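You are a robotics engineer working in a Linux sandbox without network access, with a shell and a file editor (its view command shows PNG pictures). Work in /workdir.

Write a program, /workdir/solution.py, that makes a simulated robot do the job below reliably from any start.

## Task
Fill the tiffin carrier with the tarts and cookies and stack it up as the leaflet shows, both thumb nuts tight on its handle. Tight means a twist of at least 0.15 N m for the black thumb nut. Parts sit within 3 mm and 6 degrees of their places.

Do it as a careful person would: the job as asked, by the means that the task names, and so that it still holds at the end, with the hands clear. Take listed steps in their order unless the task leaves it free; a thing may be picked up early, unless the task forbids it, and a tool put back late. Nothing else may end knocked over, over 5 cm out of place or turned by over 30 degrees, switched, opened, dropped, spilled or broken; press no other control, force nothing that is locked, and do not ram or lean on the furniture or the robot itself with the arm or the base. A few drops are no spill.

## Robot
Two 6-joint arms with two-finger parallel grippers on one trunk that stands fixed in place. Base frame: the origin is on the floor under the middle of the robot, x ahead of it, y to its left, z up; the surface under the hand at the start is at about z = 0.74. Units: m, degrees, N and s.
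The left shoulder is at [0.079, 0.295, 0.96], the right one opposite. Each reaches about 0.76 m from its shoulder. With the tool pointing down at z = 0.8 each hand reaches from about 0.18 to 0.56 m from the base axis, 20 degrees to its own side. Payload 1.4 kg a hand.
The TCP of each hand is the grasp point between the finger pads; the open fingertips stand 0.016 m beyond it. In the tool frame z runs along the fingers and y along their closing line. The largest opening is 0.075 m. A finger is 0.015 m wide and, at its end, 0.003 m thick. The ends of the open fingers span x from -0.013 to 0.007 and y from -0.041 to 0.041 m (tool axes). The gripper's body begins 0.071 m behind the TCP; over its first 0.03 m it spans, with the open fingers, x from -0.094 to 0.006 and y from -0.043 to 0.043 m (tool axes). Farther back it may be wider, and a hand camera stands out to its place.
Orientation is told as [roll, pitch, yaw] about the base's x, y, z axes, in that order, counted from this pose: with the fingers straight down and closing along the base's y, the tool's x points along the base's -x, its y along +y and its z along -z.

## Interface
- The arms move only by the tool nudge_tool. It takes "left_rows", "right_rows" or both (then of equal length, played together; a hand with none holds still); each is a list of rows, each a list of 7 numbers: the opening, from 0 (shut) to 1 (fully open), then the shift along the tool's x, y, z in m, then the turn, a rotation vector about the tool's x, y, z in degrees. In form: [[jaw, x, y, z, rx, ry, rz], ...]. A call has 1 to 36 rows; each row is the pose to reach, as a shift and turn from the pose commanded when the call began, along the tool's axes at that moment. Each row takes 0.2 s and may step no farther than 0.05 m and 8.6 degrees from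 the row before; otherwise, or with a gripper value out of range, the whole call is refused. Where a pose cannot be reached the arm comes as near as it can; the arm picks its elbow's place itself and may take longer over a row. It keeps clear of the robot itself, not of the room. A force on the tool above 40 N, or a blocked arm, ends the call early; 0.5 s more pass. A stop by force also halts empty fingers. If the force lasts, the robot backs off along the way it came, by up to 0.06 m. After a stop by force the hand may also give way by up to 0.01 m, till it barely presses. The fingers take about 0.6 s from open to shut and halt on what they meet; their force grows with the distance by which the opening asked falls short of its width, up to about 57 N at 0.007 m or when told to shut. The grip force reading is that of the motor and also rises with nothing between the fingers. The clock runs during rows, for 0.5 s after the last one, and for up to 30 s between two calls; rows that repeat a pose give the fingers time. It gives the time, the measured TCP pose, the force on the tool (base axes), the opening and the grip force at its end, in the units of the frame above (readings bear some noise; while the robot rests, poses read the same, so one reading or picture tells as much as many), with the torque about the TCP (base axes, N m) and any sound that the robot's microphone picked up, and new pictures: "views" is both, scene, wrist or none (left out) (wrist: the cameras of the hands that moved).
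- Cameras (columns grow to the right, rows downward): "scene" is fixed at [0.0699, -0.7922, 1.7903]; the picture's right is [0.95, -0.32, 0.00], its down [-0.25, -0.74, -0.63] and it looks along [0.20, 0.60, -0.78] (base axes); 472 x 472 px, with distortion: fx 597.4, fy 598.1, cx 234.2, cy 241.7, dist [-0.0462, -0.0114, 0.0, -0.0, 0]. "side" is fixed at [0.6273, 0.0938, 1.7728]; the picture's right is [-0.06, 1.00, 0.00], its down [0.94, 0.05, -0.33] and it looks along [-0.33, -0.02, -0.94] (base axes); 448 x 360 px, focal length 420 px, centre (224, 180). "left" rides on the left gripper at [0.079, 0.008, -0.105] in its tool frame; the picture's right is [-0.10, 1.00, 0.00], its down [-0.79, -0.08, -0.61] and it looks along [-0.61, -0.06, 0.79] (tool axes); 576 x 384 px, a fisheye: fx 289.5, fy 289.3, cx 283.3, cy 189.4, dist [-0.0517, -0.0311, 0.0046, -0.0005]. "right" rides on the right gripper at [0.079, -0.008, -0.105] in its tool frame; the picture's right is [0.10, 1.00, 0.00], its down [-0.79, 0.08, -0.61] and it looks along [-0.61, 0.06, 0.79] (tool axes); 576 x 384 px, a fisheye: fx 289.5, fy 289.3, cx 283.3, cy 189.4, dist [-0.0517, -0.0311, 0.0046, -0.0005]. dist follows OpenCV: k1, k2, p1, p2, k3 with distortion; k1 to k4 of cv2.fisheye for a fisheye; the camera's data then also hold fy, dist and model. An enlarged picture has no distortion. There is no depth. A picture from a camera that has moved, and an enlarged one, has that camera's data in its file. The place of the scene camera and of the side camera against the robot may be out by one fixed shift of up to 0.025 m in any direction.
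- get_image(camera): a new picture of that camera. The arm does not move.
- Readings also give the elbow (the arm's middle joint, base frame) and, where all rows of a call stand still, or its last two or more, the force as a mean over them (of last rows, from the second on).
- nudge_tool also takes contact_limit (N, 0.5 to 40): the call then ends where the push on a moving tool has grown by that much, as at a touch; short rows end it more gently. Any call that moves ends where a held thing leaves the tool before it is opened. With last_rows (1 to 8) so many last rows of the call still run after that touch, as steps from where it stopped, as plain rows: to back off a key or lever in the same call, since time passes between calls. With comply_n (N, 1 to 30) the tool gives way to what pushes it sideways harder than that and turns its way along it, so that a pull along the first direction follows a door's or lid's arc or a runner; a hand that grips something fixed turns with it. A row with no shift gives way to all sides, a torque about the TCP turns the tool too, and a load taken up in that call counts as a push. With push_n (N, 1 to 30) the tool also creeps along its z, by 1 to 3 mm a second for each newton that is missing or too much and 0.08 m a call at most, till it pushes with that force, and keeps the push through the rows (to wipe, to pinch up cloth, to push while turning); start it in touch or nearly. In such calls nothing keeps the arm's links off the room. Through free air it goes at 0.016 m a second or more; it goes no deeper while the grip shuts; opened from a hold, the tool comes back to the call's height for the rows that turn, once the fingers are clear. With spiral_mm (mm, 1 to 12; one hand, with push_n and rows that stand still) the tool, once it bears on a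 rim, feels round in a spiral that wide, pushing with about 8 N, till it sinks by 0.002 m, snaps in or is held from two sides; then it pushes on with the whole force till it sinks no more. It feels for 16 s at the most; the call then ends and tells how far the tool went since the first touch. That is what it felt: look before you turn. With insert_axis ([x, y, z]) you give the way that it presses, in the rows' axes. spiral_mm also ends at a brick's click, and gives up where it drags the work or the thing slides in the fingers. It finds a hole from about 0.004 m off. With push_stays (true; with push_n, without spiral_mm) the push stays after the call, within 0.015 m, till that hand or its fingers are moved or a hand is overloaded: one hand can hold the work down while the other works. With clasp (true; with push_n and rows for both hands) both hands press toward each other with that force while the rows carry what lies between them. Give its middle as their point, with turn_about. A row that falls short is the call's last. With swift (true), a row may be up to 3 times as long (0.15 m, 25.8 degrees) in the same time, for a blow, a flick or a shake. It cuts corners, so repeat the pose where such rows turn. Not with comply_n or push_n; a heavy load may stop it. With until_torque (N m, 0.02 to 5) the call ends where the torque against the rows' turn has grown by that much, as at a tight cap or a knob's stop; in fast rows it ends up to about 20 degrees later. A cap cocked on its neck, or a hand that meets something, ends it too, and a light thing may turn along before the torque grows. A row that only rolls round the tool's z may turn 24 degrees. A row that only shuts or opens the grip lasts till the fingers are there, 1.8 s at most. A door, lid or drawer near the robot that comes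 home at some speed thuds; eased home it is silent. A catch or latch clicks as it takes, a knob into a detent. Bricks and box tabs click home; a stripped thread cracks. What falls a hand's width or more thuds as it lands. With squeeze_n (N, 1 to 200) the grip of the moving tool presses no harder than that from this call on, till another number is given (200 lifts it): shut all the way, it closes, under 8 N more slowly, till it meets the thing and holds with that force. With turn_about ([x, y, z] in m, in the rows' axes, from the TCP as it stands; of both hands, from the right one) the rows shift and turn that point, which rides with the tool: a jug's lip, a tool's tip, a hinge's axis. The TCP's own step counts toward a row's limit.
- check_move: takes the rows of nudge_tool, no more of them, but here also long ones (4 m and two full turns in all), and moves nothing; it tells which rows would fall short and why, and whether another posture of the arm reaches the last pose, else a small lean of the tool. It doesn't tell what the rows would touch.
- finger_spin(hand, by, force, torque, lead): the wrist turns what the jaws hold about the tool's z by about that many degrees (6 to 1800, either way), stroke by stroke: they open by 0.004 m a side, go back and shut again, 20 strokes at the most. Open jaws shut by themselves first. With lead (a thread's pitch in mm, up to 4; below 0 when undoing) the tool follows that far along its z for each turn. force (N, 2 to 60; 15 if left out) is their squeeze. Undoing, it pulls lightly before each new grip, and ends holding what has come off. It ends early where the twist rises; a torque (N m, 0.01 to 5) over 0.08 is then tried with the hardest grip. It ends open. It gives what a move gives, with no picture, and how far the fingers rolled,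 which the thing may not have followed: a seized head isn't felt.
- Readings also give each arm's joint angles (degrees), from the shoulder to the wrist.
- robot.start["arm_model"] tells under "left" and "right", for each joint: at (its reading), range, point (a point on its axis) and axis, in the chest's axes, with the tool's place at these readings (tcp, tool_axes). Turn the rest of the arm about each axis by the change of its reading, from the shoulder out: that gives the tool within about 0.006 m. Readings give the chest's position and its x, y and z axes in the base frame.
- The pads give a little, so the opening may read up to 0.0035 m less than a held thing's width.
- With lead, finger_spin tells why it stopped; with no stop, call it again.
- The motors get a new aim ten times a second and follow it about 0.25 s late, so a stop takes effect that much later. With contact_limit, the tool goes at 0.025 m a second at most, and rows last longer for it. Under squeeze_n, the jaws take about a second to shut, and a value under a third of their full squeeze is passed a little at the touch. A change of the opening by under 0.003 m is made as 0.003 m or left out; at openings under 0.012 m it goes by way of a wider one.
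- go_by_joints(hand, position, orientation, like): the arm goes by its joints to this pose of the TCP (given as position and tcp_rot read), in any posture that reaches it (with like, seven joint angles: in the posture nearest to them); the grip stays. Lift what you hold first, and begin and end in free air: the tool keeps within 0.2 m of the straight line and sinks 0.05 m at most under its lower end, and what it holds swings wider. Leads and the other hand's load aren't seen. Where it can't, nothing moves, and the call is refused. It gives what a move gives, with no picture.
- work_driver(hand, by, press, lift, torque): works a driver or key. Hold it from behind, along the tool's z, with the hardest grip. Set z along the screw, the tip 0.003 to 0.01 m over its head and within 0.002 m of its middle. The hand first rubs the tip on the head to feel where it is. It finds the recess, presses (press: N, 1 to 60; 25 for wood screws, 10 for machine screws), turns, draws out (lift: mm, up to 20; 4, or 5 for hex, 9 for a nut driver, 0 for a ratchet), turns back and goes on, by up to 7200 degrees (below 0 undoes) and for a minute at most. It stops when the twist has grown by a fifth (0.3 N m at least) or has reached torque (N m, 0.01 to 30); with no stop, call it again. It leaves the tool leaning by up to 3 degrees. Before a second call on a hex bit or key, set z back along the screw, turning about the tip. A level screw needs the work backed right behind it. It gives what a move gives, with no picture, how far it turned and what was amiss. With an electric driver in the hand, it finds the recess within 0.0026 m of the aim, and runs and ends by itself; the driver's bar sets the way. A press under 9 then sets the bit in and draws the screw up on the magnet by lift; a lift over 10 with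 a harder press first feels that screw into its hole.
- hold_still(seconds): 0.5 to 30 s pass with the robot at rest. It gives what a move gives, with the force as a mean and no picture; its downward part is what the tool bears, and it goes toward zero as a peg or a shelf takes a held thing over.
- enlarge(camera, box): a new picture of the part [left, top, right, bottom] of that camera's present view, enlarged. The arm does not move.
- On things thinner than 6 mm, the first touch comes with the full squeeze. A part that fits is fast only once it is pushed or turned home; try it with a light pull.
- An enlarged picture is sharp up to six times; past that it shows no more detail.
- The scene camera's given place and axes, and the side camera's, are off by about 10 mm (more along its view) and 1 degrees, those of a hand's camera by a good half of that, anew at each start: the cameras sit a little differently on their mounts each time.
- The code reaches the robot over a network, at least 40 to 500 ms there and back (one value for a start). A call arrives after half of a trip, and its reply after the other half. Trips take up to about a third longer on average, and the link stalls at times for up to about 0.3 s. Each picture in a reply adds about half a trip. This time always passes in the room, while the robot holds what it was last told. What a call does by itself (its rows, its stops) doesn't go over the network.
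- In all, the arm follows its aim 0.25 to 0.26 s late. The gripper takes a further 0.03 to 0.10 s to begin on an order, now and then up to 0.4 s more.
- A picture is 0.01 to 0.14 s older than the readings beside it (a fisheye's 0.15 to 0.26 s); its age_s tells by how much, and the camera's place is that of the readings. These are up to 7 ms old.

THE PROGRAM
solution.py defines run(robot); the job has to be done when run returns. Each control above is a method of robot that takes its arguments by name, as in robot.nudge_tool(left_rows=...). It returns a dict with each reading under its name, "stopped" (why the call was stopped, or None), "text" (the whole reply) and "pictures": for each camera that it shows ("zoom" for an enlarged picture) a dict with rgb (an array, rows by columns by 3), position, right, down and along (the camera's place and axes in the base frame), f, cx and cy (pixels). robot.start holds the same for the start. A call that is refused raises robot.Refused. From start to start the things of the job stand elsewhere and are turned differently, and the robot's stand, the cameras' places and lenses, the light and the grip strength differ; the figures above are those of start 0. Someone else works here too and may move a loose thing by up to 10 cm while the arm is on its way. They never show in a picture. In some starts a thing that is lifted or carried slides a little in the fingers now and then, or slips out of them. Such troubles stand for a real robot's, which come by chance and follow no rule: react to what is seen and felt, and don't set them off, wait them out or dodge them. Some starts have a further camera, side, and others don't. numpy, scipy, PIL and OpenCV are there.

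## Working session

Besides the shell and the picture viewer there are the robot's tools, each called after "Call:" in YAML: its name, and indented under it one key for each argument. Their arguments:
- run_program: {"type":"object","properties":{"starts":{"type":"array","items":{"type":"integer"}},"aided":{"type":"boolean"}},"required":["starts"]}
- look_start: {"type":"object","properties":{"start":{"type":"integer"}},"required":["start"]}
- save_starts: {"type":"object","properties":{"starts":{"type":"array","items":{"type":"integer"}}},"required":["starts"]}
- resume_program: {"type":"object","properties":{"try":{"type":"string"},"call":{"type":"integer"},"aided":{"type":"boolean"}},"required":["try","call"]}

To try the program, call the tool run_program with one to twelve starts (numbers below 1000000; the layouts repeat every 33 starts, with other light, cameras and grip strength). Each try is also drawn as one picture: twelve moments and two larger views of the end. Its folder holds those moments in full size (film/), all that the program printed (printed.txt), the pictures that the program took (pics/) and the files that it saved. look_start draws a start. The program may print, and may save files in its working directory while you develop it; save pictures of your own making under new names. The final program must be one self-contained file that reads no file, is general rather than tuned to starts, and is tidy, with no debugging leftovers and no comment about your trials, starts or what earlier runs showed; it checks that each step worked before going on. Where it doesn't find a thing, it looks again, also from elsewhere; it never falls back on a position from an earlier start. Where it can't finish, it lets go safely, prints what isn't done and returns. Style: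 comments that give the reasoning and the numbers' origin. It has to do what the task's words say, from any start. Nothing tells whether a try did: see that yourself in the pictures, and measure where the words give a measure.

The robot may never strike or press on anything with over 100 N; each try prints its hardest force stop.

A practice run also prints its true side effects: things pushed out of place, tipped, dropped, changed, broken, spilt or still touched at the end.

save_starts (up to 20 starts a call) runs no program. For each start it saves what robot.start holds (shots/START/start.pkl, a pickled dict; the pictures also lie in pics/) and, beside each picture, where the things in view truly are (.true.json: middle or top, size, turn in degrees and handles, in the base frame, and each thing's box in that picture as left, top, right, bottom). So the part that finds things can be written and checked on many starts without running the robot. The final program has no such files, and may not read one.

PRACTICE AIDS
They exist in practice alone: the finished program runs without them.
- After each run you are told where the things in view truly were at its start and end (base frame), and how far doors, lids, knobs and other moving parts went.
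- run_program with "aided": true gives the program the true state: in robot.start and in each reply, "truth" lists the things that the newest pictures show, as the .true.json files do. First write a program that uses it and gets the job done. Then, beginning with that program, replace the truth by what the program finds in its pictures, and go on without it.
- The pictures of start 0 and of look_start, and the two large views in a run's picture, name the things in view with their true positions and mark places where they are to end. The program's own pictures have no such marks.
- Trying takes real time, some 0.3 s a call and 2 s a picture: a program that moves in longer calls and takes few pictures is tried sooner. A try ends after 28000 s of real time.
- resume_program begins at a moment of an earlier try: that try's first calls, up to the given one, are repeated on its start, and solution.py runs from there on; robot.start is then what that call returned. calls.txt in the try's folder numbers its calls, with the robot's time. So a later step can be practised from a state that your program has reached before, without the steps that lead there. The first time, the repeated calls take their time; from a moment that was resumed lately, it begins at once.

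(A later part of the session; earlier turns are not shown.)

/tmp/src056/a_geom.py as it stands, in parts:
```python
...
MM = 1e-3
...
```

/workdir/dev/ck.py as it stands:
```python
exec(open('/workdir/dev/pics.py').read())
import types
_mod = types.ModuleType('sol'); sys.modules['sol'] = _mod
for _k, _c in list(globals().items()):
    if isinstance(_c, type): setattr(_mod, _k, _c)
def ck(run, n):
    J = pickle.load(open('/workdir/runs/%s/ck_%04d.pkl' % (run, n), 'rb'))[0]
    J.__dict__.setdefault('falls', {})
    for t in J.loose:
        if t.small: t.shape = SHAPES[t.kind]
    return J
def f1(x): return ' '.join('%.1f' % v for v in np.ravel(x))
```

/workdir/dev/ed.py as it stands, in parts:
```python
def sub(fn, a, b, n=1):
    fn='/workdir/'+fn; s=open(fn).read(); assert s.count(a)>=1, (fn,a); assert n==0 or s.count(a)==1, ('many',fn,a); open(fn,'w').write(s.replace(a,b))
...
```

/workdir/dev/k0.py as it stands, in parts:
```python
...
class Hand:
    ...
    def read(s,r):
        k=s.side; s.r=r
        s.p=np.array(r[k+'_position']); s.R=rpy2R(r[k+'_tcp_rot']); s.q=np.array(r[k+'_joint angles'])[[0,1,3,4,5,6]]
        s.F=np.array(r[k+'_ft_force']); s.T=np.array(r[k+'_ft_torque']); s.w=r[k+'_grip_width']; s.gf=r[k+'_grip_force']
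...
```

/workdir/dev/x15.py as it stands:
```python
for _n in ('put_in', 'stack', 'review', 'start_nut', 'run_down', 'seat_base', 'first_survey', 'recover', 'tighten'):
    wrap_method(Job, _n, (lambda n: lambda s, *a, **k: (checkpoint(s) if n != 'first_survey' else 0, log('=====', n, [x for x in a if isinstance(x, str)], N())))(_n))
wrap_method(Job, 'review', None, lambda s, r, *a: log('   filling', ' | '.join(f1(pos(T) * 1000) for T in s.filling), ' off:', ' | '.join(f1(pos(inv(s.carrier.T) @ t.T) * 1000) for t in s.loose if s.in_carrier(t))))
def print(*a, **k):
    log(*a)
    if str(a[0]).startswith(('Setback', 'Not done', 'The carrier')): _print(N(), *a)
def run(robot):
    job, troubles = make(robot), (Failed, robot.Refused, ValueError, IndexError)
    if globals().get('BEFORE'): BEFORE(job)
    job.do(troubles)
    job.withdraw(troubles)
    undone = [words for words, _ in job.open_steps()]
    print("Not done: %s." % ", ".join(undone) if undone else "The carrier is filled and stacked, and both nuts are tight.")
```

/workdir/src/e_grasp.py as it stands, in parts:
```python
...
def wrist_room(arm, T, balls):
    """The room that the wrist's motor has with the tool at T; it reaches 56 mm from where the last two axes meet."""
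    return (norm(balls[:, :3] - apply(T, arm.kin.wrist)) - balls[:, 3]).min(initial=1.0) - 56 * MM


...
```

```bash
cd /workdir; ls; cat build.sh; wc -l src/*.py solution.py; grep -n "wrist_room\|STRETCHING" src/*.py
```

```text
build.sh
dev
pics
runs
shots
solution.py
src
start0
#!/bin/bash
# build.sh [dev files...]: solution.py = src/*.py + the given development files
cd /workdir; cat src/*.py "$@" > solution.py; python -c "import ast;ast.parse(open('/workdir/solution.py').read())"
   125 src/a_geom.py
   215 src/b_shapes.py
   256 src/c_view.py
   230 src/d_arm.py
   139 src/e_grasp.py
   501 src/f_find.py
   164 src/g_room.py
   122 src/h_plan.py
   256 src/i_hand.py
   185 src/j_job.py
   214 src/k_nuts.py
    90 src/l_run.py
  2637 solution.py
  5134 total
src/e_grasp.py:30:STRETCHING = {"nut": stretching(23.7), "pastry": stretching(29.4)}
src/e_grasp.py:48:    "nut": [Grasp((0, 0, 12), 0, tilt, 6, 23.7, 14) for tilt in BACK_TILTS + TILTS] + STRETCHING["nut"] + righting(11.5, 23.7),
src/e_grasp.py:51:               for tilt in BACK_TILTS + TILTS for roll in (-8, 0, 8)] + STRETCHING["pastry"] + righting(12, 29.4),
src/e_grasp.py:73:def wrist_room(arm, T, balls):
src/e_grasp.py:131:            cost += (max(14 * MM - wrist_room(arm, T, beyond), 0) / (2 * MM)) ** 2
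src/g_room.py:64:            if wrist_room(arm, T, balls[len(BODY):]) < 0:
src/h_plan.py:51:        grasps = STRETCHING.get(thing.kind, [])
```

```bash
cd /workdir; cat src/e_grasp.py
```

```text
# ---------------------------------------------------------------------------------------------
# Grasps, and how well an arm can make them.
# ---------------------------------------------------------------------------------------------
class Grasp:
    """The tool's pose in a part's frame, with the pads' point depth (mm) behind the tips at point (mm)."""

    def __init__(self, point, yaw, tilt, depth, width, spare, roll=0.0, cost=0.0):
        self.T = tool(np.array(point) * MM, yaw, tilt, roll) @ shift(z=depth * MM - TIP[2])
        self.width, self.opening = width * MM, min(OPEN, (width + spare) * MM)
        self.parting = (width + spare / 2) * MM  # enough to let go
        self.cost = cost


def righting(z, width):
    """Grasps from every side, for a small part that lies on its side or on its head."""
    return [Grasp((0, 0, z), 0, tilt, depth, width, 12, cost=cost)
            for tilt in range(-180, 180, 5) if abs(tilt - 15) > 35 for depth, cost in ((5.5, 1), (3.5, 2.5))]


def stretching(width):
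    """Grasps with the flattest hand whose camera stays off the table, for a small part at the end of the reach.

    The tips get as far beyond the part's middle as they can; short of it, only friction keeps the part between them.
    """
    return [Grasp(turn(z=yaw)[:3, :3] @ [beyond, 0, z], yaw, tilt, 0, width, 12, cost=cost) for yaw in (-5, 0, 5)
            for tilt, z, beyond, cost in ((50, 11, 3.5, 6), (55, 15, 4, 11), (55, 15, 1.5, 21), (55, 15, -1, 33),
                                          (55, 15, -3.5, 47), (55, 15, -6.5, 63), (55, 15, -9.5, 80))]


STRETCHING = {"nut": stretching(23.7), "pastry": stretching(29.4)}
TILTS = (0, 10, 20, 26, 32, 37, 42, 47)  # at 55 degrees the camera is down on the table
BACK_TILTS = (-30, -20, -10)  # the other way, the fingers' roots are down on it at 37
GRASPS = {
    # The bare base is light enough to be carried by the top of a rod.
    "base": [Grasp((ROD_X / MM, 0, 105), yaw, tilt, 5, 6, 22, cost=abs(abs(yaw) - 90) / 45)
             for yaw in (-135, -110, -90, -70, 70, 90, 110, 135, 180) for tilt in TILTS],
    # A tier is pinched by a divider, clear of the crossing one, with the tips' lower corner 1 mm over the floor.
    "tier": [Grasp(turn(z=yaw)[:3, :3] @ [along, 0, 5 + 5.5 * math.sin(math.radians(tilt))], yaw, tilt, 0, 3, 16)
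             for yaw in (0, 90) for tilt in TILTS for along in (-15, 19) if along < 0 or tilt >= 20]
            # Its wall gives a worse hold, but one that can be had farther off.
            + [Grasp(turn(z=yaw)[:3, :3] @ [0, 54.5 * side, 24], yaw, tilt, 4, 3, 16, cost=tilt / 6)
               for yaw in range(-60, 61, 15) for side in SIDES for tilt in (40, 47, 52, 57)],
    "lid": [Grasp((0, 0, 19.5), yaw, tilt, 7, 19.6, 16) for yaw in range(0, 180, 15) for tilt in TILTS],
    # A handle that lies on its side is taken from the way of its grip; turned up, it has the hand leaning back.
    "handle": [Grasp((0, 0, 47), 90, tilt, 10, 57.6, 16) for tilt in TILTS]
              + [Grasp((0, 0, 47), 90, tilt, 4, 57.6, 16, cost=8) for tilt in (-105, -90, -75, -58, -50, -42, 75, 90, 105)]
              + [Grasp((0, 0, 49.5), 0, tilt, 8, 18, 16, cost=0.5) for tilt in TILTS],
    "nut": [Grasp((0, 0, 12), 0, tilt, 6, 23.7, 14) for tilt in BACK_TILTS + TILTS] + STRETCHING["nut"] + righting(11.5, 23.7),
    # A pastry is held by the rim of its cup. The cup's wall leans by 8 degrees, so the hand may, too.
    "pastry": [Grasp((0, 0, 13.4), 0, tilt, 5.5, 29.4, 12, roll, cost=abs(roll) / 20 + 2 * (tilt < -20))
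               for tilt in BACK_TILTS + TILTS for roll in (-8, 0, 8)] + STRETCHING["pastry"] + righting(12, 29.4),
}
# Shallow grasps, by the rim or by top and bottom, for a pastry that has fallen on its side against a tier's wall.
FISHING = [Grasp((0, 0, z), 0, tilt * s, 1, 29.4, 12, cost=3) for s in SIDES for tilt in range(60, 121, 10) for z in (9, 12, 15)]
FISHING += [Grasp((x, 0, 10.5), 0, 0, depth, 21, 12, 90 * s, cost=1 + abs(x) / 8 - depth / 4)
            for s in SIDES for x in (-4, 0, 4) for depth in (2, -2)]
# A pastry keeps a dent from about 7 N on. A set squeeze is passed at the touch; measured, that is least near 1.9 N.
SQUEEZE = {"nut": 30, "pastry": 1.9}  # any other part gets 200 N, which lifts the limit
ROUND = np.array([turn(z=yaw) for yaw in range(0, 360, 15)])
SYMMETRIES = {kind: ROUND if kind in ("nut", "pastry") else ROUND[::12] for kind in SHAPES}
SLIMMEST = tool([0, 0, 0], 0, 20)[2, :3]  # the tool's direction along which the fingers taper evenly
# The robot's own body with the margin that check_move keeps: the beam, and a column under each shoulder.
BODY = np.concatenate([np.c_[centres, np.full(len(centres), radius)] for centres, radius in (
    (grid([0.155], span(0.55, 0.01), np.linspace(0.807, 0.84, 4)), 0.01),
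    (grid(np.arange(0.03, 0.15, 0.02), span(0.56, 0.02), [0.835]), 0.015),
    (grid([0.06], [-0.3, 0.3], np.arange(0.85, 1.06, 0.03)), 0.055))])


def near_balls(balls, point, reach=0.31):
    return balls[(norm(balls[:, :3] - point) < reach) & (balls[:, 2] + balls[:, 3] > point[2] - 0.03)]


def wrist_room(arm, T, balls):
    """The room that the wrist's motor has with the tool at T; it reaches 56 mm from where the last two axes meet."""
    return (norm(balls[:, :3] - apply(T, arm.kin.wrist)) - balls[:, 3]).min(initial=1.0) - 56 * MM


def ray_gaps(eye, point, balls):
    """How far the ray from the eye to a point misses each ball, and at which share of its length."""
    way = point - eye
    along = np.clip((balls[:, :3] - eye) @ way / (way @ way), 0, 1)
    return norm(balls[:, :3] - eye - along[:, None] * way) - balls[:, 3], along


def hiding_cost(eye, point, balls):
    """The cost of what hides some or all of a small part at point; a tier's wall or a low neighbour hides little."""
    balls = balls[(balls[:, 2] > point[2] + 0.025) | (norm(balls[:, :3] - point) > 0.08)]
    gaps, along = ray_gaps(eye, point, balls)
    balls = balls[gaps < along * 0.012]
    if not len(balls):
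        return 0
    hidden = [ray_gaps(eye, point + d, balls)[0].min() < 0 for d in 0.01 * np.r_[np.eye(3), -np.eye(3)]]
    return 6 + 20 * (sum(hidden) >= 5)


def slant_cost(poses):
    """On the carrier a small part is steered by a look down on it, which fails as the camera's line of sight flattens."""
    return (np.maximum(np.degrees(np.arccos(poses[:, 2, :3] @ unit(CAMERA))) - 55, 0) / 4.5) ** 2


def best_pose(arm, poses, opening, balls, lift, extra=0.0, watched=None, most=np.inf):
    """The cost and the index of the cheapest of these tool poses; the cost grows as room, reach and sight run out.

    The hand comes down from lift above, and has to see the point watched, or else what lies between its fingers.
    Poses that cost more than most are passed over.
    """
    hand = Gripper.at(opening)
    above = (hand.lowest(poses) > TABLE) & (poses[:, 2, :3] @ unit(CAMERA) > -0.1)  # nor may the camera look up from below
    if not above.any():
        return np.inf, None
    high = lifted(poses, lift)
    angles, high_angles, margin = arm.angles_for(poses), arm.angles_for(high), np.minimum(arm.margin(poses), arm.margin(high))
    costs = extra + (np.maximum(16 - margin, 0) / 12) ** 2 + ((angles[:, 4] - 90) / 45) ** 2 + (angles[:, 5] / 130) ** 2
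    # Under some 35 degrees of bend the elbow creeps, and the hand is a centimetre from where it is read.
    costs += (np.maximum(46 - np.minimum(angles, high_angles)[:, 2], 0) / 5.5) ** 2
    costs += 2 * (1 - poses[:, 2, :3] @ SLIMMEST) + 0.4 * np.minimum(abs(angles - arm.angles).max(1) / 40, 1)
    costs += sum(30 * (np.minimum(abs(angles - snag), abs(high_angles - snag)).max(1) < 8) for snag in arm.snags)
    costs[(margin < 0) | ~above] = np.inf
    best = np.inf, None
    for i in np.argsort(costs):
        if costs[i] >= most:
            break
        T, room = poses[i], hand.clearance(poses[i], balls)
        if T[0, 3] < BEAM_FACE + 0.22:  # on its way down the camera has to get past the beam
            room = min(room, *(hand.clearance(lifted(T, h), BODY) for h in (0.025, 0.05, 0.075, 0.1)))
        cost = costs[i] + (max(7 * MM - room, 0) / (2.5 * MM)) ** 2 + 40 * (room < -MM)  # grazing is the last resort
        if room > -3 * MM and cost < most:
            # Only the fingertips are steered by eye, so what stands farther from them gets twice the berth.
            beyond = balls[(norm(balls[:, :3] - pos(T)) > 0.05) & (balls[:, 0] > BEAM_FACE)]
            cost += (max(14 * MM - hand.clearance(T, beyond), 0) / (5 * MM)) ** 2
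            cost += (max(14 * MM - wrist_room(arm, T, beyond), 0) / (2 * MM)) ** 2
            point = pos(T) if watched is None else watched
            for eye in (pos(lifted(T, h) @ arm.mount) for h in (min(lift, 0.045), 0.0)):
                cost += hiding_cost(eye, point, balls) + 30 * (not past_beam(eye, point))
            if cost < most:
                best, most = (cost, i), cost
    return best
```

```bash
cd /workdir; cat dev/replay.py | head -70; cat dev/hook0.py | head -50; cat /tmp/t1.py; ls runs/056_start225 | head -8
```

```text
# Replays a recorded run offline: usage exec(...) after setting SRC; then job = resume(run, n)
import pickle, sys, os, re, glob, json, time, types, numpy as np, cv2
src = ''.join(open(f).read() for f in sorted(glob.glob(SRC + '/*.py')))
exec(compile(src, 'src', 'exec'))
exec(compile(open('/workdir/dev/hook0.py').read(), 'hook0', 'exec'))
_mod = types.ModuleType('sol'); sys.modules['sol'] = _mod
for _k, _c in list(globals().items()):
    if isinstance(_c, type): setattr(_mod, _k, _c)
def f1(x): return ' '.join('%.1f' % v for v in np.ravel(x))
class Diverged(Exception): pass
class Replay:
    Refused = Diverged
    def __init__(s, run, n):
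        d = '/workdir/runs/%s/' % run; s.n = n
        s.kinds = {int(l.split()[0]): l.split()[3] for l in open(d + 'calls.txt') if l[:1].isdigit()}
        fs = sorted([f for f in os.listdir(d + 'pics') if f.endswith('.png') and not f.startswith('000')], key=lambda f: int(f.split('_')[0]))
        s.pics = dict(zip([k for k, v in s.kinds.items() if v in ('enlarge', 'get_image')], [d + 'pics/' + f for f in fs]))
        s.rep = {}
        for l in open(d + 'calls.log'):
            m = re.match(r'(\d+) (\w+) rows \d+ pos (\[.*?\]) rot (\[.*?\]) F (\[.*?\]) w (\S+) gf (\S+)', l)
            if m: q = m[2]; s.rep[int(m[1])] = {q + '_position': eval(m[3]), q + '_tcp_rot': eval(m[4]), q + '_ft_force': eval(m[5]), q + '_grip_width': float(m[6]) / 1000, q + '_grip_force': float(m[7]), 'stopped': None}
        for l in open(d + 'log.txt'):
            m = re.match(r'\s+\[(\d+) nudge_tool\].*?(stopped.*)', l)
            if m and int(m[1]) in s.rep: s.rep[int(m[1])]['stopped'] = m[2]
    def step(s, kind):
        s.n += 1
        if s.kinds.get(s.n) != kind: raise Diverged('%d %s' % (s.n, kind))
    def pic(s):
        f = s.pics[s.n]; p = json.load(open(f[:-3] + 'json')); p['rgb'] = cv2.imread(f)[..., ::-1].copy(); return p
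    def nudge_tool(s, **k): s.step('nudge_tool'); return s.rep[s.n]
    def enlarge(s, **k): s.step('enlarge'); return {'pictures': {'zoom': s.pic()}}
    def get_image(s, camera): s.step('get_image'); return {'pictures': {camera: s.pic()}}
def resume(run, n):
    J = pickle.load(open('/workdir/runs/%s/ck_%04d.pkl' % (run, n), 'rb'))[0]; R = Replay(run, n)
    for a in J.arms: a.robot = R; a.reply = {'stopped': None}
    return J, R
def steps(run, pattern):
    return [(m[1], int(m[2])) for l in open('/workdir/runs/%s/log.txt' % run) for m in [re.match(r'===== (%s.*) (\d+)$' % pattern, l)] if m]
# ---- development only ----
import pickle, time
np.set_printoptions(suppress=True, linewidth=200, precision=2)
CALLS = open('calls.log', 'w') if 'STARTS' not in globals() and 'Fake' not in globals() and 'src' not in globals() else None
class Spy:
    def __init__(s, robot, start=None, n=0):
        s.robot = robot; s.start = start or robot.start; s.Refused = robot.Refused; s.n = n
    def __getattr__(s, name):
        if name.startswith('__') or name == 'robot': raise AttributeError(name)
        def f(**kw):
            r = getattr(s.robot, name)(**kw); s.n += 1; s.last = r
            if name == 'nudge_tool':
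                for q in ('left', 'right'):
                    if q + '_rows' in kw: CALLS.write('%d %s rows %d pos %s rot %s F %s w %.1f gf %.1f %s\n' % (s.n, q, len(kw[q + '_rows']), r[q + '_position'], r[q + '_tcp_rot'], r[q + '_ft_force'], r[q + '_grip_width'] * 1000, r[q + '_grip_force'], {k: v for k, v in kw.items() if 'rows' not in k} or '')); CALLS.flush()
            odd = [l for l in r['text'].split('\n') if l and not l.startswith(('t:', 'left_', 'right_', 'chest ', 'left joints allow', 'right joints allow', 'stops so far'))]
            if odd and name not in ('enlarge', 'get_image'): print('  [%d %s] %s' % (s.n, name, ' | '.join(odd)[:400]))
            return r
        return f
SHOTS = []
def overlay(view, things, name, others=True):
    im = view.rgb.copy()
    im[view.blocked > 0] = im[view.blocked > 0] * 0.7 + np.array([0, 0, 60])
    for k, t in enumerate(things):
        X = apply(t.T, t.outline(view, [o for o in things if o is not t and others], spacing=4)[0])
        for a in view.project(X): cv2.circle(im, tuple(np.round(a * 16).astype(int)), 13, [(0, 255, 0), (255, 0, 255), (0, 255, 255)][k % 3], -1, cv2.LINE_AA, 4)
    cv2.putText(im, name, (4, 14), 0, 0.5, (255, 0, 0), 1, cv2.LINE_AA)
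    cv2.imwrite('o_%s.jpg' % name, im[..., ::-1], [1, 92])
    return im
def d6(A, B):
    d = gap(A, B); return np.r_[d[:3] * 1000, d[3:]]
def p6(T): return np.r_[pos(T) * 1000, Rotation.from_matrix(T[:3, :3]).as_euler('xyz', degrees=True)]
def state(a, tag=''):
    r = a.reply; print(tag, 'n', a.robot.n, 'T', p6(a.T @ TOOL_DOWN), 'F', r[a.side + '_ft_force'], 'Tq', r[a.side + '_ft_torque'], 'w', a.width, r[a.side + '_grip_force'])
exec(open('/workdir/dev/ck.py').read())
import glob
def last_ck(run,c): return ck(run,max(int(f[-8:-4]) for f in glob.glob('/workdir/runs/%s/ck_*'%run) if int(f[-8:-4])<=c))
for run,c in (('056_start199',941),('056_start166',1449)):
    J=last_ck(run,c)
    for xy in ((.170,.1075),(.168,.112),(.166,.104)):
        t=min(J.loose,key=lambda t:norm(t.middle[:2]-[.17,.11])); t.T=flat([*xy,.741]); t.examined=True
        seats=[inv(J.carrier.T)@own_end(a,J.carrier.T)@NUT_SEAT for a in J.arms if a not in J.nuts]
        t0=time.time(); m,last=J.next_move(t,seats,ROD_TOP-LEVELS['nut']+BERTH)
        print(run,m.arm and (m.arm.side,round(m.cost,1),yt(m.start@m.grasp.T),yt(m.end@m.grasp.T),last,'wrist %.0f'%(1000*wrist_room(m.arm,m.start@m.grasp.T,J.carrier.balls()))),'%.1fs'%(time.time()-t0))
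J=last_ck('056_start225',848); t=min(J.loose,key=lambda t:norm(t.middle[:2]-[.7,.01])); t.T=flat([.7152,.0054,.7456]); t.examined=True
m,last=J.next_move(t,J.compartments(),39*MM); print(m.arm.side,m.cost,m.grasp.cost,yt(m.start@m.grasp.T))
t.T=m.start
for p in ((.7075,.015,.7424),(.7034,.0148,.7443)):
    t.T[:3,3]=p; g=J.revised(m.arm,t,m.grasp); print(g.cost,yt(t.T@g.T),f1(m.arm.angles_for(t.T@g.T)))
calls.log
calls.txt
ck_0040.pkl
ck_0056.pkl
ck_0107.pkl
ck_0145.pkl
ck_0199.pkl
ck_0228.pkl
```

```bash
cd /workdir; cat src/i_hand.py
```

```text
# ---------------------------------------------------------------------------------------------
# Picking up and setting down, each step checked by eye.
# ---------------------------------------------------------------------------------------------
SEEN = 0.35  # true fits have edges under 0.5 to 0.9 of their outline, false ones under less than 0.3


def turned_to_eyes(thing, view, others):
    """A round part suits most of its outline at any turn. If its eyes are clearly elsewhere, this gives it turned there."""
    def scored(yaw, reach):
        T = thing.T @ turn(z=yaw)
        X, along = thing.at(T).outline(view, others)
        out, steps = norm(X[:, :2]) > 58 * MM, np.outer(span(reach, 0.5), np.r_[0, 0, 0, T[:3, 2]])
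        found = search(T, [(view, (X[out], along[out]))], pos(T), steps, 0.7 * MM, keep=1) if out.sum() >= 25 else []
        return [(thing.at(moved(T, pos(T), d)), score) for d, score in found]

    # The eyes score 0.4 to 0.8 where they are, and no other turn comes out 0.2 ahead of the true one.
    now = [score for _, score in scored(0, 1) if score < 0.4]
    return best_of([found for yaw in range(0, 180, 12) for found in scored(yaw, 6)], max(now[0] + 0.2, 0.4)) if now else []


def refit(thing, view, spread, steps, others=(), least=SEEN):
    """Fit the thing to the view (spread in mm and degrees); it stays as it was if the view doesn't bear it out."""
    spread = np.multiply(spread, [MM, MM, MM, 1, 1, 1])
    T, support = fit(thing, [view], spread, others, steps)
    if support > least and thing.kind in ("base", "tier", "lid"):
        for turned in turned_to_eyes(thing.at(T), view, others):
            T, support = fit(turned, [view], spread, others)
    if support > least:
        thing.T = T
    return support > least


def squashed(arm):
    """The pastry in the hand: it is as narrow as the opening along the closing line, and else keeps its shape."""
    pastry, way = arm.load, arm.held[1, :3]
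    squash = np.eye(4)
    squash[:3, :3] -= max(1 - arm.width / arm.grasp.width, 0) * np.outer(way, way)
    squash[:2] *= 0.987 if pastry.name == "pineapple" else 1  # as measured, this kind is a little narrower
    return Thing(pastry.name, pastry.kind, pastry.T, Shape(Placed(pastry.shape.solids[0], squash)))


class Handler(Planner):
    def refit_standing(self, thing, view, others=None, just_seen=False):
        """Refit a part that stands where it was last seen.

        From another posture it seems up to 8 mm off, in height too; if just seen from near here, by a third of that.
        """
        others = others or self.neighbours(thing, view)
        if not thing.small:
            thing.T = levelled(thing.T) if lean(thing.T) < 4 else thing.T
            return any(refit(thing, view, [k * 5, k * 5, k * 4, 0.7, 0.7, 3], steps_around(view, thing.middle, k * 9 * MM, k * 9 * MM, MM, 4.5), others)
                       for k in ((0.3, 1, 2) if just_seen else (1, 2)))
        steps = steps_around(view, thing.middle, 12 * MM, 6 * MM, MM)
        if lean(thing.T) > 9:
            return refit(thing, view, [4, 4, 4, 3, 3, 3], steps, others)
        thing.T = levelled(thing.T)
        if self.in_carrier(thing):  # there the carrier, in the same picture, tells the floor's height
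            thing.T[2, 3] = self.floor_under(thing)
            return refit(thing, view, [5, 5, 0.3, 0.5, 0.5, 0.5], grid(span(9 * MM, MM), span(9 * MM, MM), [0], [0], [0], [0]), others)
        return refit(thing, view, [4, 4, 4, 1, 1, 1], steps, others)

    def refit_carrier(self, view, just_seen=False):
        before, inside = self.carrier.T, [t for t in self.loose if t is not view.arm.load and self.in_carrier(t)]
        if not self.refit_standing(self.carrier, view, just_seen=just_seen):
            raise Lost("the carrier is not at its place")
        for part in inside:
            part.T = self.carrier.T @ inv(before) @ part.T
        return view

    def look_at_carrier(self, arm, thing):
        """A view of a thing with the carrier's parts at about its height; the carrier is refitted to it."""
        points = self.carrier.balls()[:, :3]
        below = np.maximum(thing.middle[2] - points[:, 2], points[:, 2] - thing.middle[2] + 0.01)
        return self.refit_carrier(arm.look(np.r_[thing.corners(8 * MM), points[below < max(below.min() + 0.02, 0.045)]]))

    def look_at_part(self, arm, thing):
        """Refit a standing part to a new picture, and tell whether it is there."""
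        inside = thing.small and self.in_carrier(thing)
        return self.refit_standing(thing, self.look_at_carrier(arm, thing) if inside else arm.look(thing.corners(10 * MM)))

    def inspect(self, arm, thing):
        """Find out what a part is and how it lies, if need be from further sides; forget it if there is none."""
        found, viewpoints = [], self.viewpoints(thing.middle)
        judge, least = (examine, 0.3) if thing.small else (examine_large, 0.45)
        while arm:
            view = arm.look(thing.corners(14 * MM))
            found.append(judge(thing, view, self.neighbours(thing, view)))
            seen, score, lead = max(found, key=lambda f: f[1] + min(f[2], 0.15))
            if score > 0.5 and lead > 0.08 or len(found) == (3 if score > least - 0.05 else 2):
                break
            last = arm.T[:3, 1]
            arm, pose = next((found for found in viewpoints if found[1][:3, 1] @ last < 0.8), (None, None))
            if arm:
                self.go(arm, pose, OPEN)
        # What looked doubtful from afar has to be seen clearly, or from two sides.
        if score > 0.5 or score > least and (thing.doubt <= SURE or sum(f[1] > least for f in found) > 1):
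            # One that seems sunk into the table has been taken for farther off than it is.
            seen = max(seen, resting(seen, TABLE - 2 * MM), key=lambda t: t.T[2, 3])
            thing.name, thing.T, thing.examined, thing.doubt = seen.name, seen.T, True, 0.0
            return
        self.loose.remove(thing)
        self.mirages.append(thing.middle[:2])
        if thing.doubt < SURE:
            raise Lost("the %s is not at its place" % thing.name)

    def pick(self, thing, move):
        """Take the thing up. Gives False, with nothing touched, if a look calls for a new plan."""
        arm, grasp = move.arm, move.grasp
        thing.T = move.start
        self.go(arm, lifted(thing.T @ grasp.T, HOVER), self.opening_for(thing, grasp))
        if not thing.examined:
            self.inspect(arm, thing)
            return False
        for height in (CLOSE + 8 * MM, CLOSE / 2, 0.0) if self.is_cramped(thing) else (CLOSE, 0.0):  # first over the wall's rim
            if not self.look_at_part(arm, thing):
                arm.snags.append(arm.angles)  # if it has not been moved, something hides it from here
                arm.follow([lifted(arm.T, HOVER - CLOSE)])
                thing.examined = False
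                return False
            grasp = self.revised(arm, thing, grasp)
            goal = lifted(thing.T @ grasp.T, height)
            if not arm.follow([goal], pace=0.01, rest=0, shake=True):
                raise Failed("the hand met something over the %s" % thing.name)
            arm.confirm(goal, 14 * MM)
            arm.settle(goal, within=2.5 * MM if height == CLOSE else 1.4 * MM)
        if thing.small:
            self.look_at_part(arm, thing)  # its size tells best how far off it is, and a grip spoils that
        arm.grasp, arm.origin, arm.looks = grasp, thing.T, 1
        arm.grip(0, squeeze_n=SQUEEZE.get(thing.kind, 200))
        if not arm.holds():
            arm.grip(self.opening_for(thing, grasp))
            raise Failed("the fingers did not close on the %s" % thing.name)
        arm.load, arm.held = thing, inv(arm.T) @ thing.T
        arm.follow([lifted(arm.T, HOVER)], pace=0.012)
        self.check_load(arm, arm.look(thing.corners(10 * MM)))
        return True

    def check_load(self, arm, view):
        """See that the part is in the hand, and how; where something hides it, the fingers still feel it."""
        if not arm.holds():
            raise Lost("the %s is no longer in the hand" % arm.load.name)
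        if not self.refit_load(arm, view, 6 * MM):
            self.refit_load(arm, view, 12 * MM)

    def refit_load(self, arm, view, reach):
        """Find the part in the hand, where it may have slid by up to reach."""
        thing = arm.load
        seen = squashed(arm) if thing.kind == "pastry" else thing.at(thing.T)
        spin = {"pastry": 6, "nut": 0.5}.get(thing.kind, 3)
        steps = steps_around(view, thing.middle, reach, 6 * MM, MM, 0 if thing.small else 3)
        if not refit(seen, view, [3, 3, 3, spin, spin, spin], steps, self.neighbours(thing, view)):
            return False
        if thing.small:
            # Its tilt is seen too roughly to steer by, and its distance is told only by its size. For a pastry the
            # mean of all looks is taken; a nut, whose sides the fingers hide, keeps the distance it had before the grip.
            arm.looks += 1
            d, sight = seen.middle - thing.middle, unit(thing.middle - view.eye)
            seen.T = shift(*(d - (d @ sight) * sight * (1 - (thing.kind == "pastry") / arm.looks))) @ thing.T
        thing.T, arm.held = seen.T, inv(arm.T) @ seen.T
        return True

    def let_go(self, arm):
        """Open the fingers no wider than it takes, and rise. Spread against a tier's walls, they would take it along."""
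        in_tier, arm.load = arm.load.kind == "pastry" and self.in_carrier(arm.load), None
        arm.grip(arm.grasp.parting)
        top, narrow = lifted(arm.T, HOVER), arm.grasp.parting - 3.2 * MM  # the least step that the fingers make is 3 mm
        if arm.width < arm.grasp.parting - 0.9 * MM:
            arm.grip(min(arm.width, narrow))
        elif in_tier:
            arm.follow([lifted(arm.T, 12 * MM)], pace=0.008, rest=0)  # now the tips are over the pastry's rim
            arm.grip(narrow)
        arm.follow([top], pace=0.01, rest=0, shake=True)

    def put_down(self, arm, place):
        """Set the part in the hand on the table, having seen that the place is still bare."""
        thing = arm.load
        self.go(arm, raised(place, HOVER) @ inv(arm.held))
        view = arm.look(np.r_[thing.corners(8 * MM), thing.at(place).corners(15 * MM)])
        self.check_load(arm, view)
        points = ground(0)[footprint([thing.at(place)], 6 * MM) & self.bare]
        for other in self.things():
            points = points[~other.shape.hides(apply(inv(other.T), points), apply(inv(other.T), view.eye))]
        points = points[sees_well(view, points)]
        # A part that has come there would colour over 200 square mm.
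        if len(points) and (norm(tint_at(view, points)[:, :2]) > 0.2).sum() * CELL ** 2 > 200 * MM ** 2:
            self.bare = self.bare & ~footprint([thing.at(place)], 0)
            raise Lost("something lies where the %s was to go" % thing.name)
        # The hand's height is known to some 5 mm here. A small part had better fall by that than be pressed by it.
        arm.follow([raised(place, 3 * MM * thing.small) @ inv(arm.held)], pace=0.008, rest=2)
        self.let_go(arm)
        thing.T, thing.examined = place, not thing.small

    def set_aside(self, thing, move):
        """Make a move from one place on the table to another."""
        if not self.pick(thing, move):
            thing.examined = True
            raise Lost("the %s is not at its place" % thing.name)
        self.put_down(move.arm, move.end)

    def choose(self, name, awkward=()):
        """The part of this name to be taken next, or else the small part most likely to have been misnamed."""
        named = [t for t in self.loose if t.name == name]
        if named:
            return min(named, key=lambda t: (not self.in_carrier(t), t in awkward, not t.examined, t.doubt))
        doubtful = [t for t in self.loose if t.small and not t.examined and t.doubt > SURE / 2 and name not in LARGE]
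        if not doubtful:
            raise Lost("no %s is to be seen" % name)
        return max(doubtful, key=lambda t: t.doubt)

    def next_move(self, thing, places, rise):
        """The next move of a part on its way to one of these places in the carrier, and whether that gets it there."""
        if self.in_carrier(thing):
            places = sorted(places, key=lambda place: norm(pos(self.carrier.T @ place) - pos(thing.T)))[:1]
        takes = self.takes(thing, thing.T)
        ends = np.concatenate([self.carrier.T @ place @ SYMMETRIES[thing.kind] for place in places])
        direct = self.best_move(thing, takes, ends, rise)
        if not thing.examined and takes:
            return direct if direct.arm else takes[0], False
        if direct.cost > 17 + 20 * self.in_carrier(thing):  # two easy moves and the trouble of the second cost about that much
            aside = self.move_aside(thing, takes, ends, rise)
            if aside.cost + 7 < direct.cost:
                return aside, False
        return direct, True

    def make_room(self, thing):
        """The nearest loose part that may be in the way of a hand going for the thing, and a move that takes it away."""
        for other in sorted(self.loose, key=lambda t: norm(t.middle - thing.middle))[1:]:
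            if norm(other.middle - thing.middle) < 0.15 and other.doubt < SURE:
                move = self.move_aside(other, self.takes(other, other.T))
                if move.arm:
                    return other, move
        raise Failed("no hand can bring the %s to its place" % thing.name)

    def fetch(self, name, places, rise):
        """Take up a part of this name so that it can go to one of these places in the carrier; gives the arm and the place."""
        awkward = []
        for _ in range(16):
            thing, carrier = self.choose(name, awkward), self.carrier.T
            move, last = self.next_move(thing, places, rise)
            if not move.arm and thing.doubt >= SURE:
                self.loose.remove(thing)
                continue
            if not move.arm and thing not in awkward:
                awkward.append(thing)  # taking the others first may clear the way to it
                continue
            if not move.arm:
                (thing, move), last = self.make_room(thing), False
            if self.pick(thing, move):
                if last:
                    return move.arm, inv(carrier) @ move.end
                self.put_down(move.arm, move.end)
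        raise Failed("the %s could not be taken" % name)
```

```bash
cd /workdir; export OMP_NUM_THREADS=1; python - <<'E'
exec(open('dev/ed.py').read())
sub('src/e_grasp.py','cost += (max(14 * MM - wrist_room(arm, T, beyond), 0) / (2 * MM)) ** 2','cost += (max(20 * MM - wrist_room(arm, T, beyond), 0) / (3 * MM)) ** 2')
E
python /tmp/t1.py 2>&1 | tail -12
```

```text
056_start199 ('left', np.float64(6.1), 'yaw 30 tilt -35', 'yaw 69 tilt -36', True, 'wrist 39') 0.9s
056_start199 ('left', np.float64(6.0), 'yaw 15 tilt -35', 'yaw 69 tilt -36', True, 'wrist 17') 0.9s
056_start199 ('left', np.float64(9.2), 'yaw -15 tilt -30', 'yaw 69 tilt -31', True, 'wrist 27') 0.9s
056_start166 ('left', np.float64(6.2), 'yaw 30 tilt -35', 'yaw 76 tilt -36', True, 'wrist 37') 0.9s
056_start166 ('left', np.float64(6.9), 'yaw -30 tilt -35', 'yaw 76 tilt -36', True, 'wrist 30') 0.9s
056_start166 ('left', np.float64(11.7), 'yaw -15 tilt -30', 'yaw 76 tilt -31', True, 'wrist 25') 0.9s
right 114.43188995098902 80 yaw 25 tilt 55
63 yaw 25 tilt 55 25.9 87.9 23.0 15.0 90.4 1.1
47 yaw 25 tilt 55 26.1 86.6 25.2 14.1 90.5 1.2
```

```bash
cd /workdir; ./build.sh dev/hook0.py dev/hook1.py dev/x15.py; rm -rf /tmp/src057; cp -r src /tmp/src057; df -h /workdir | tail -1
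```

```text
/dev/vda        252G   49G   33G  61% /
```

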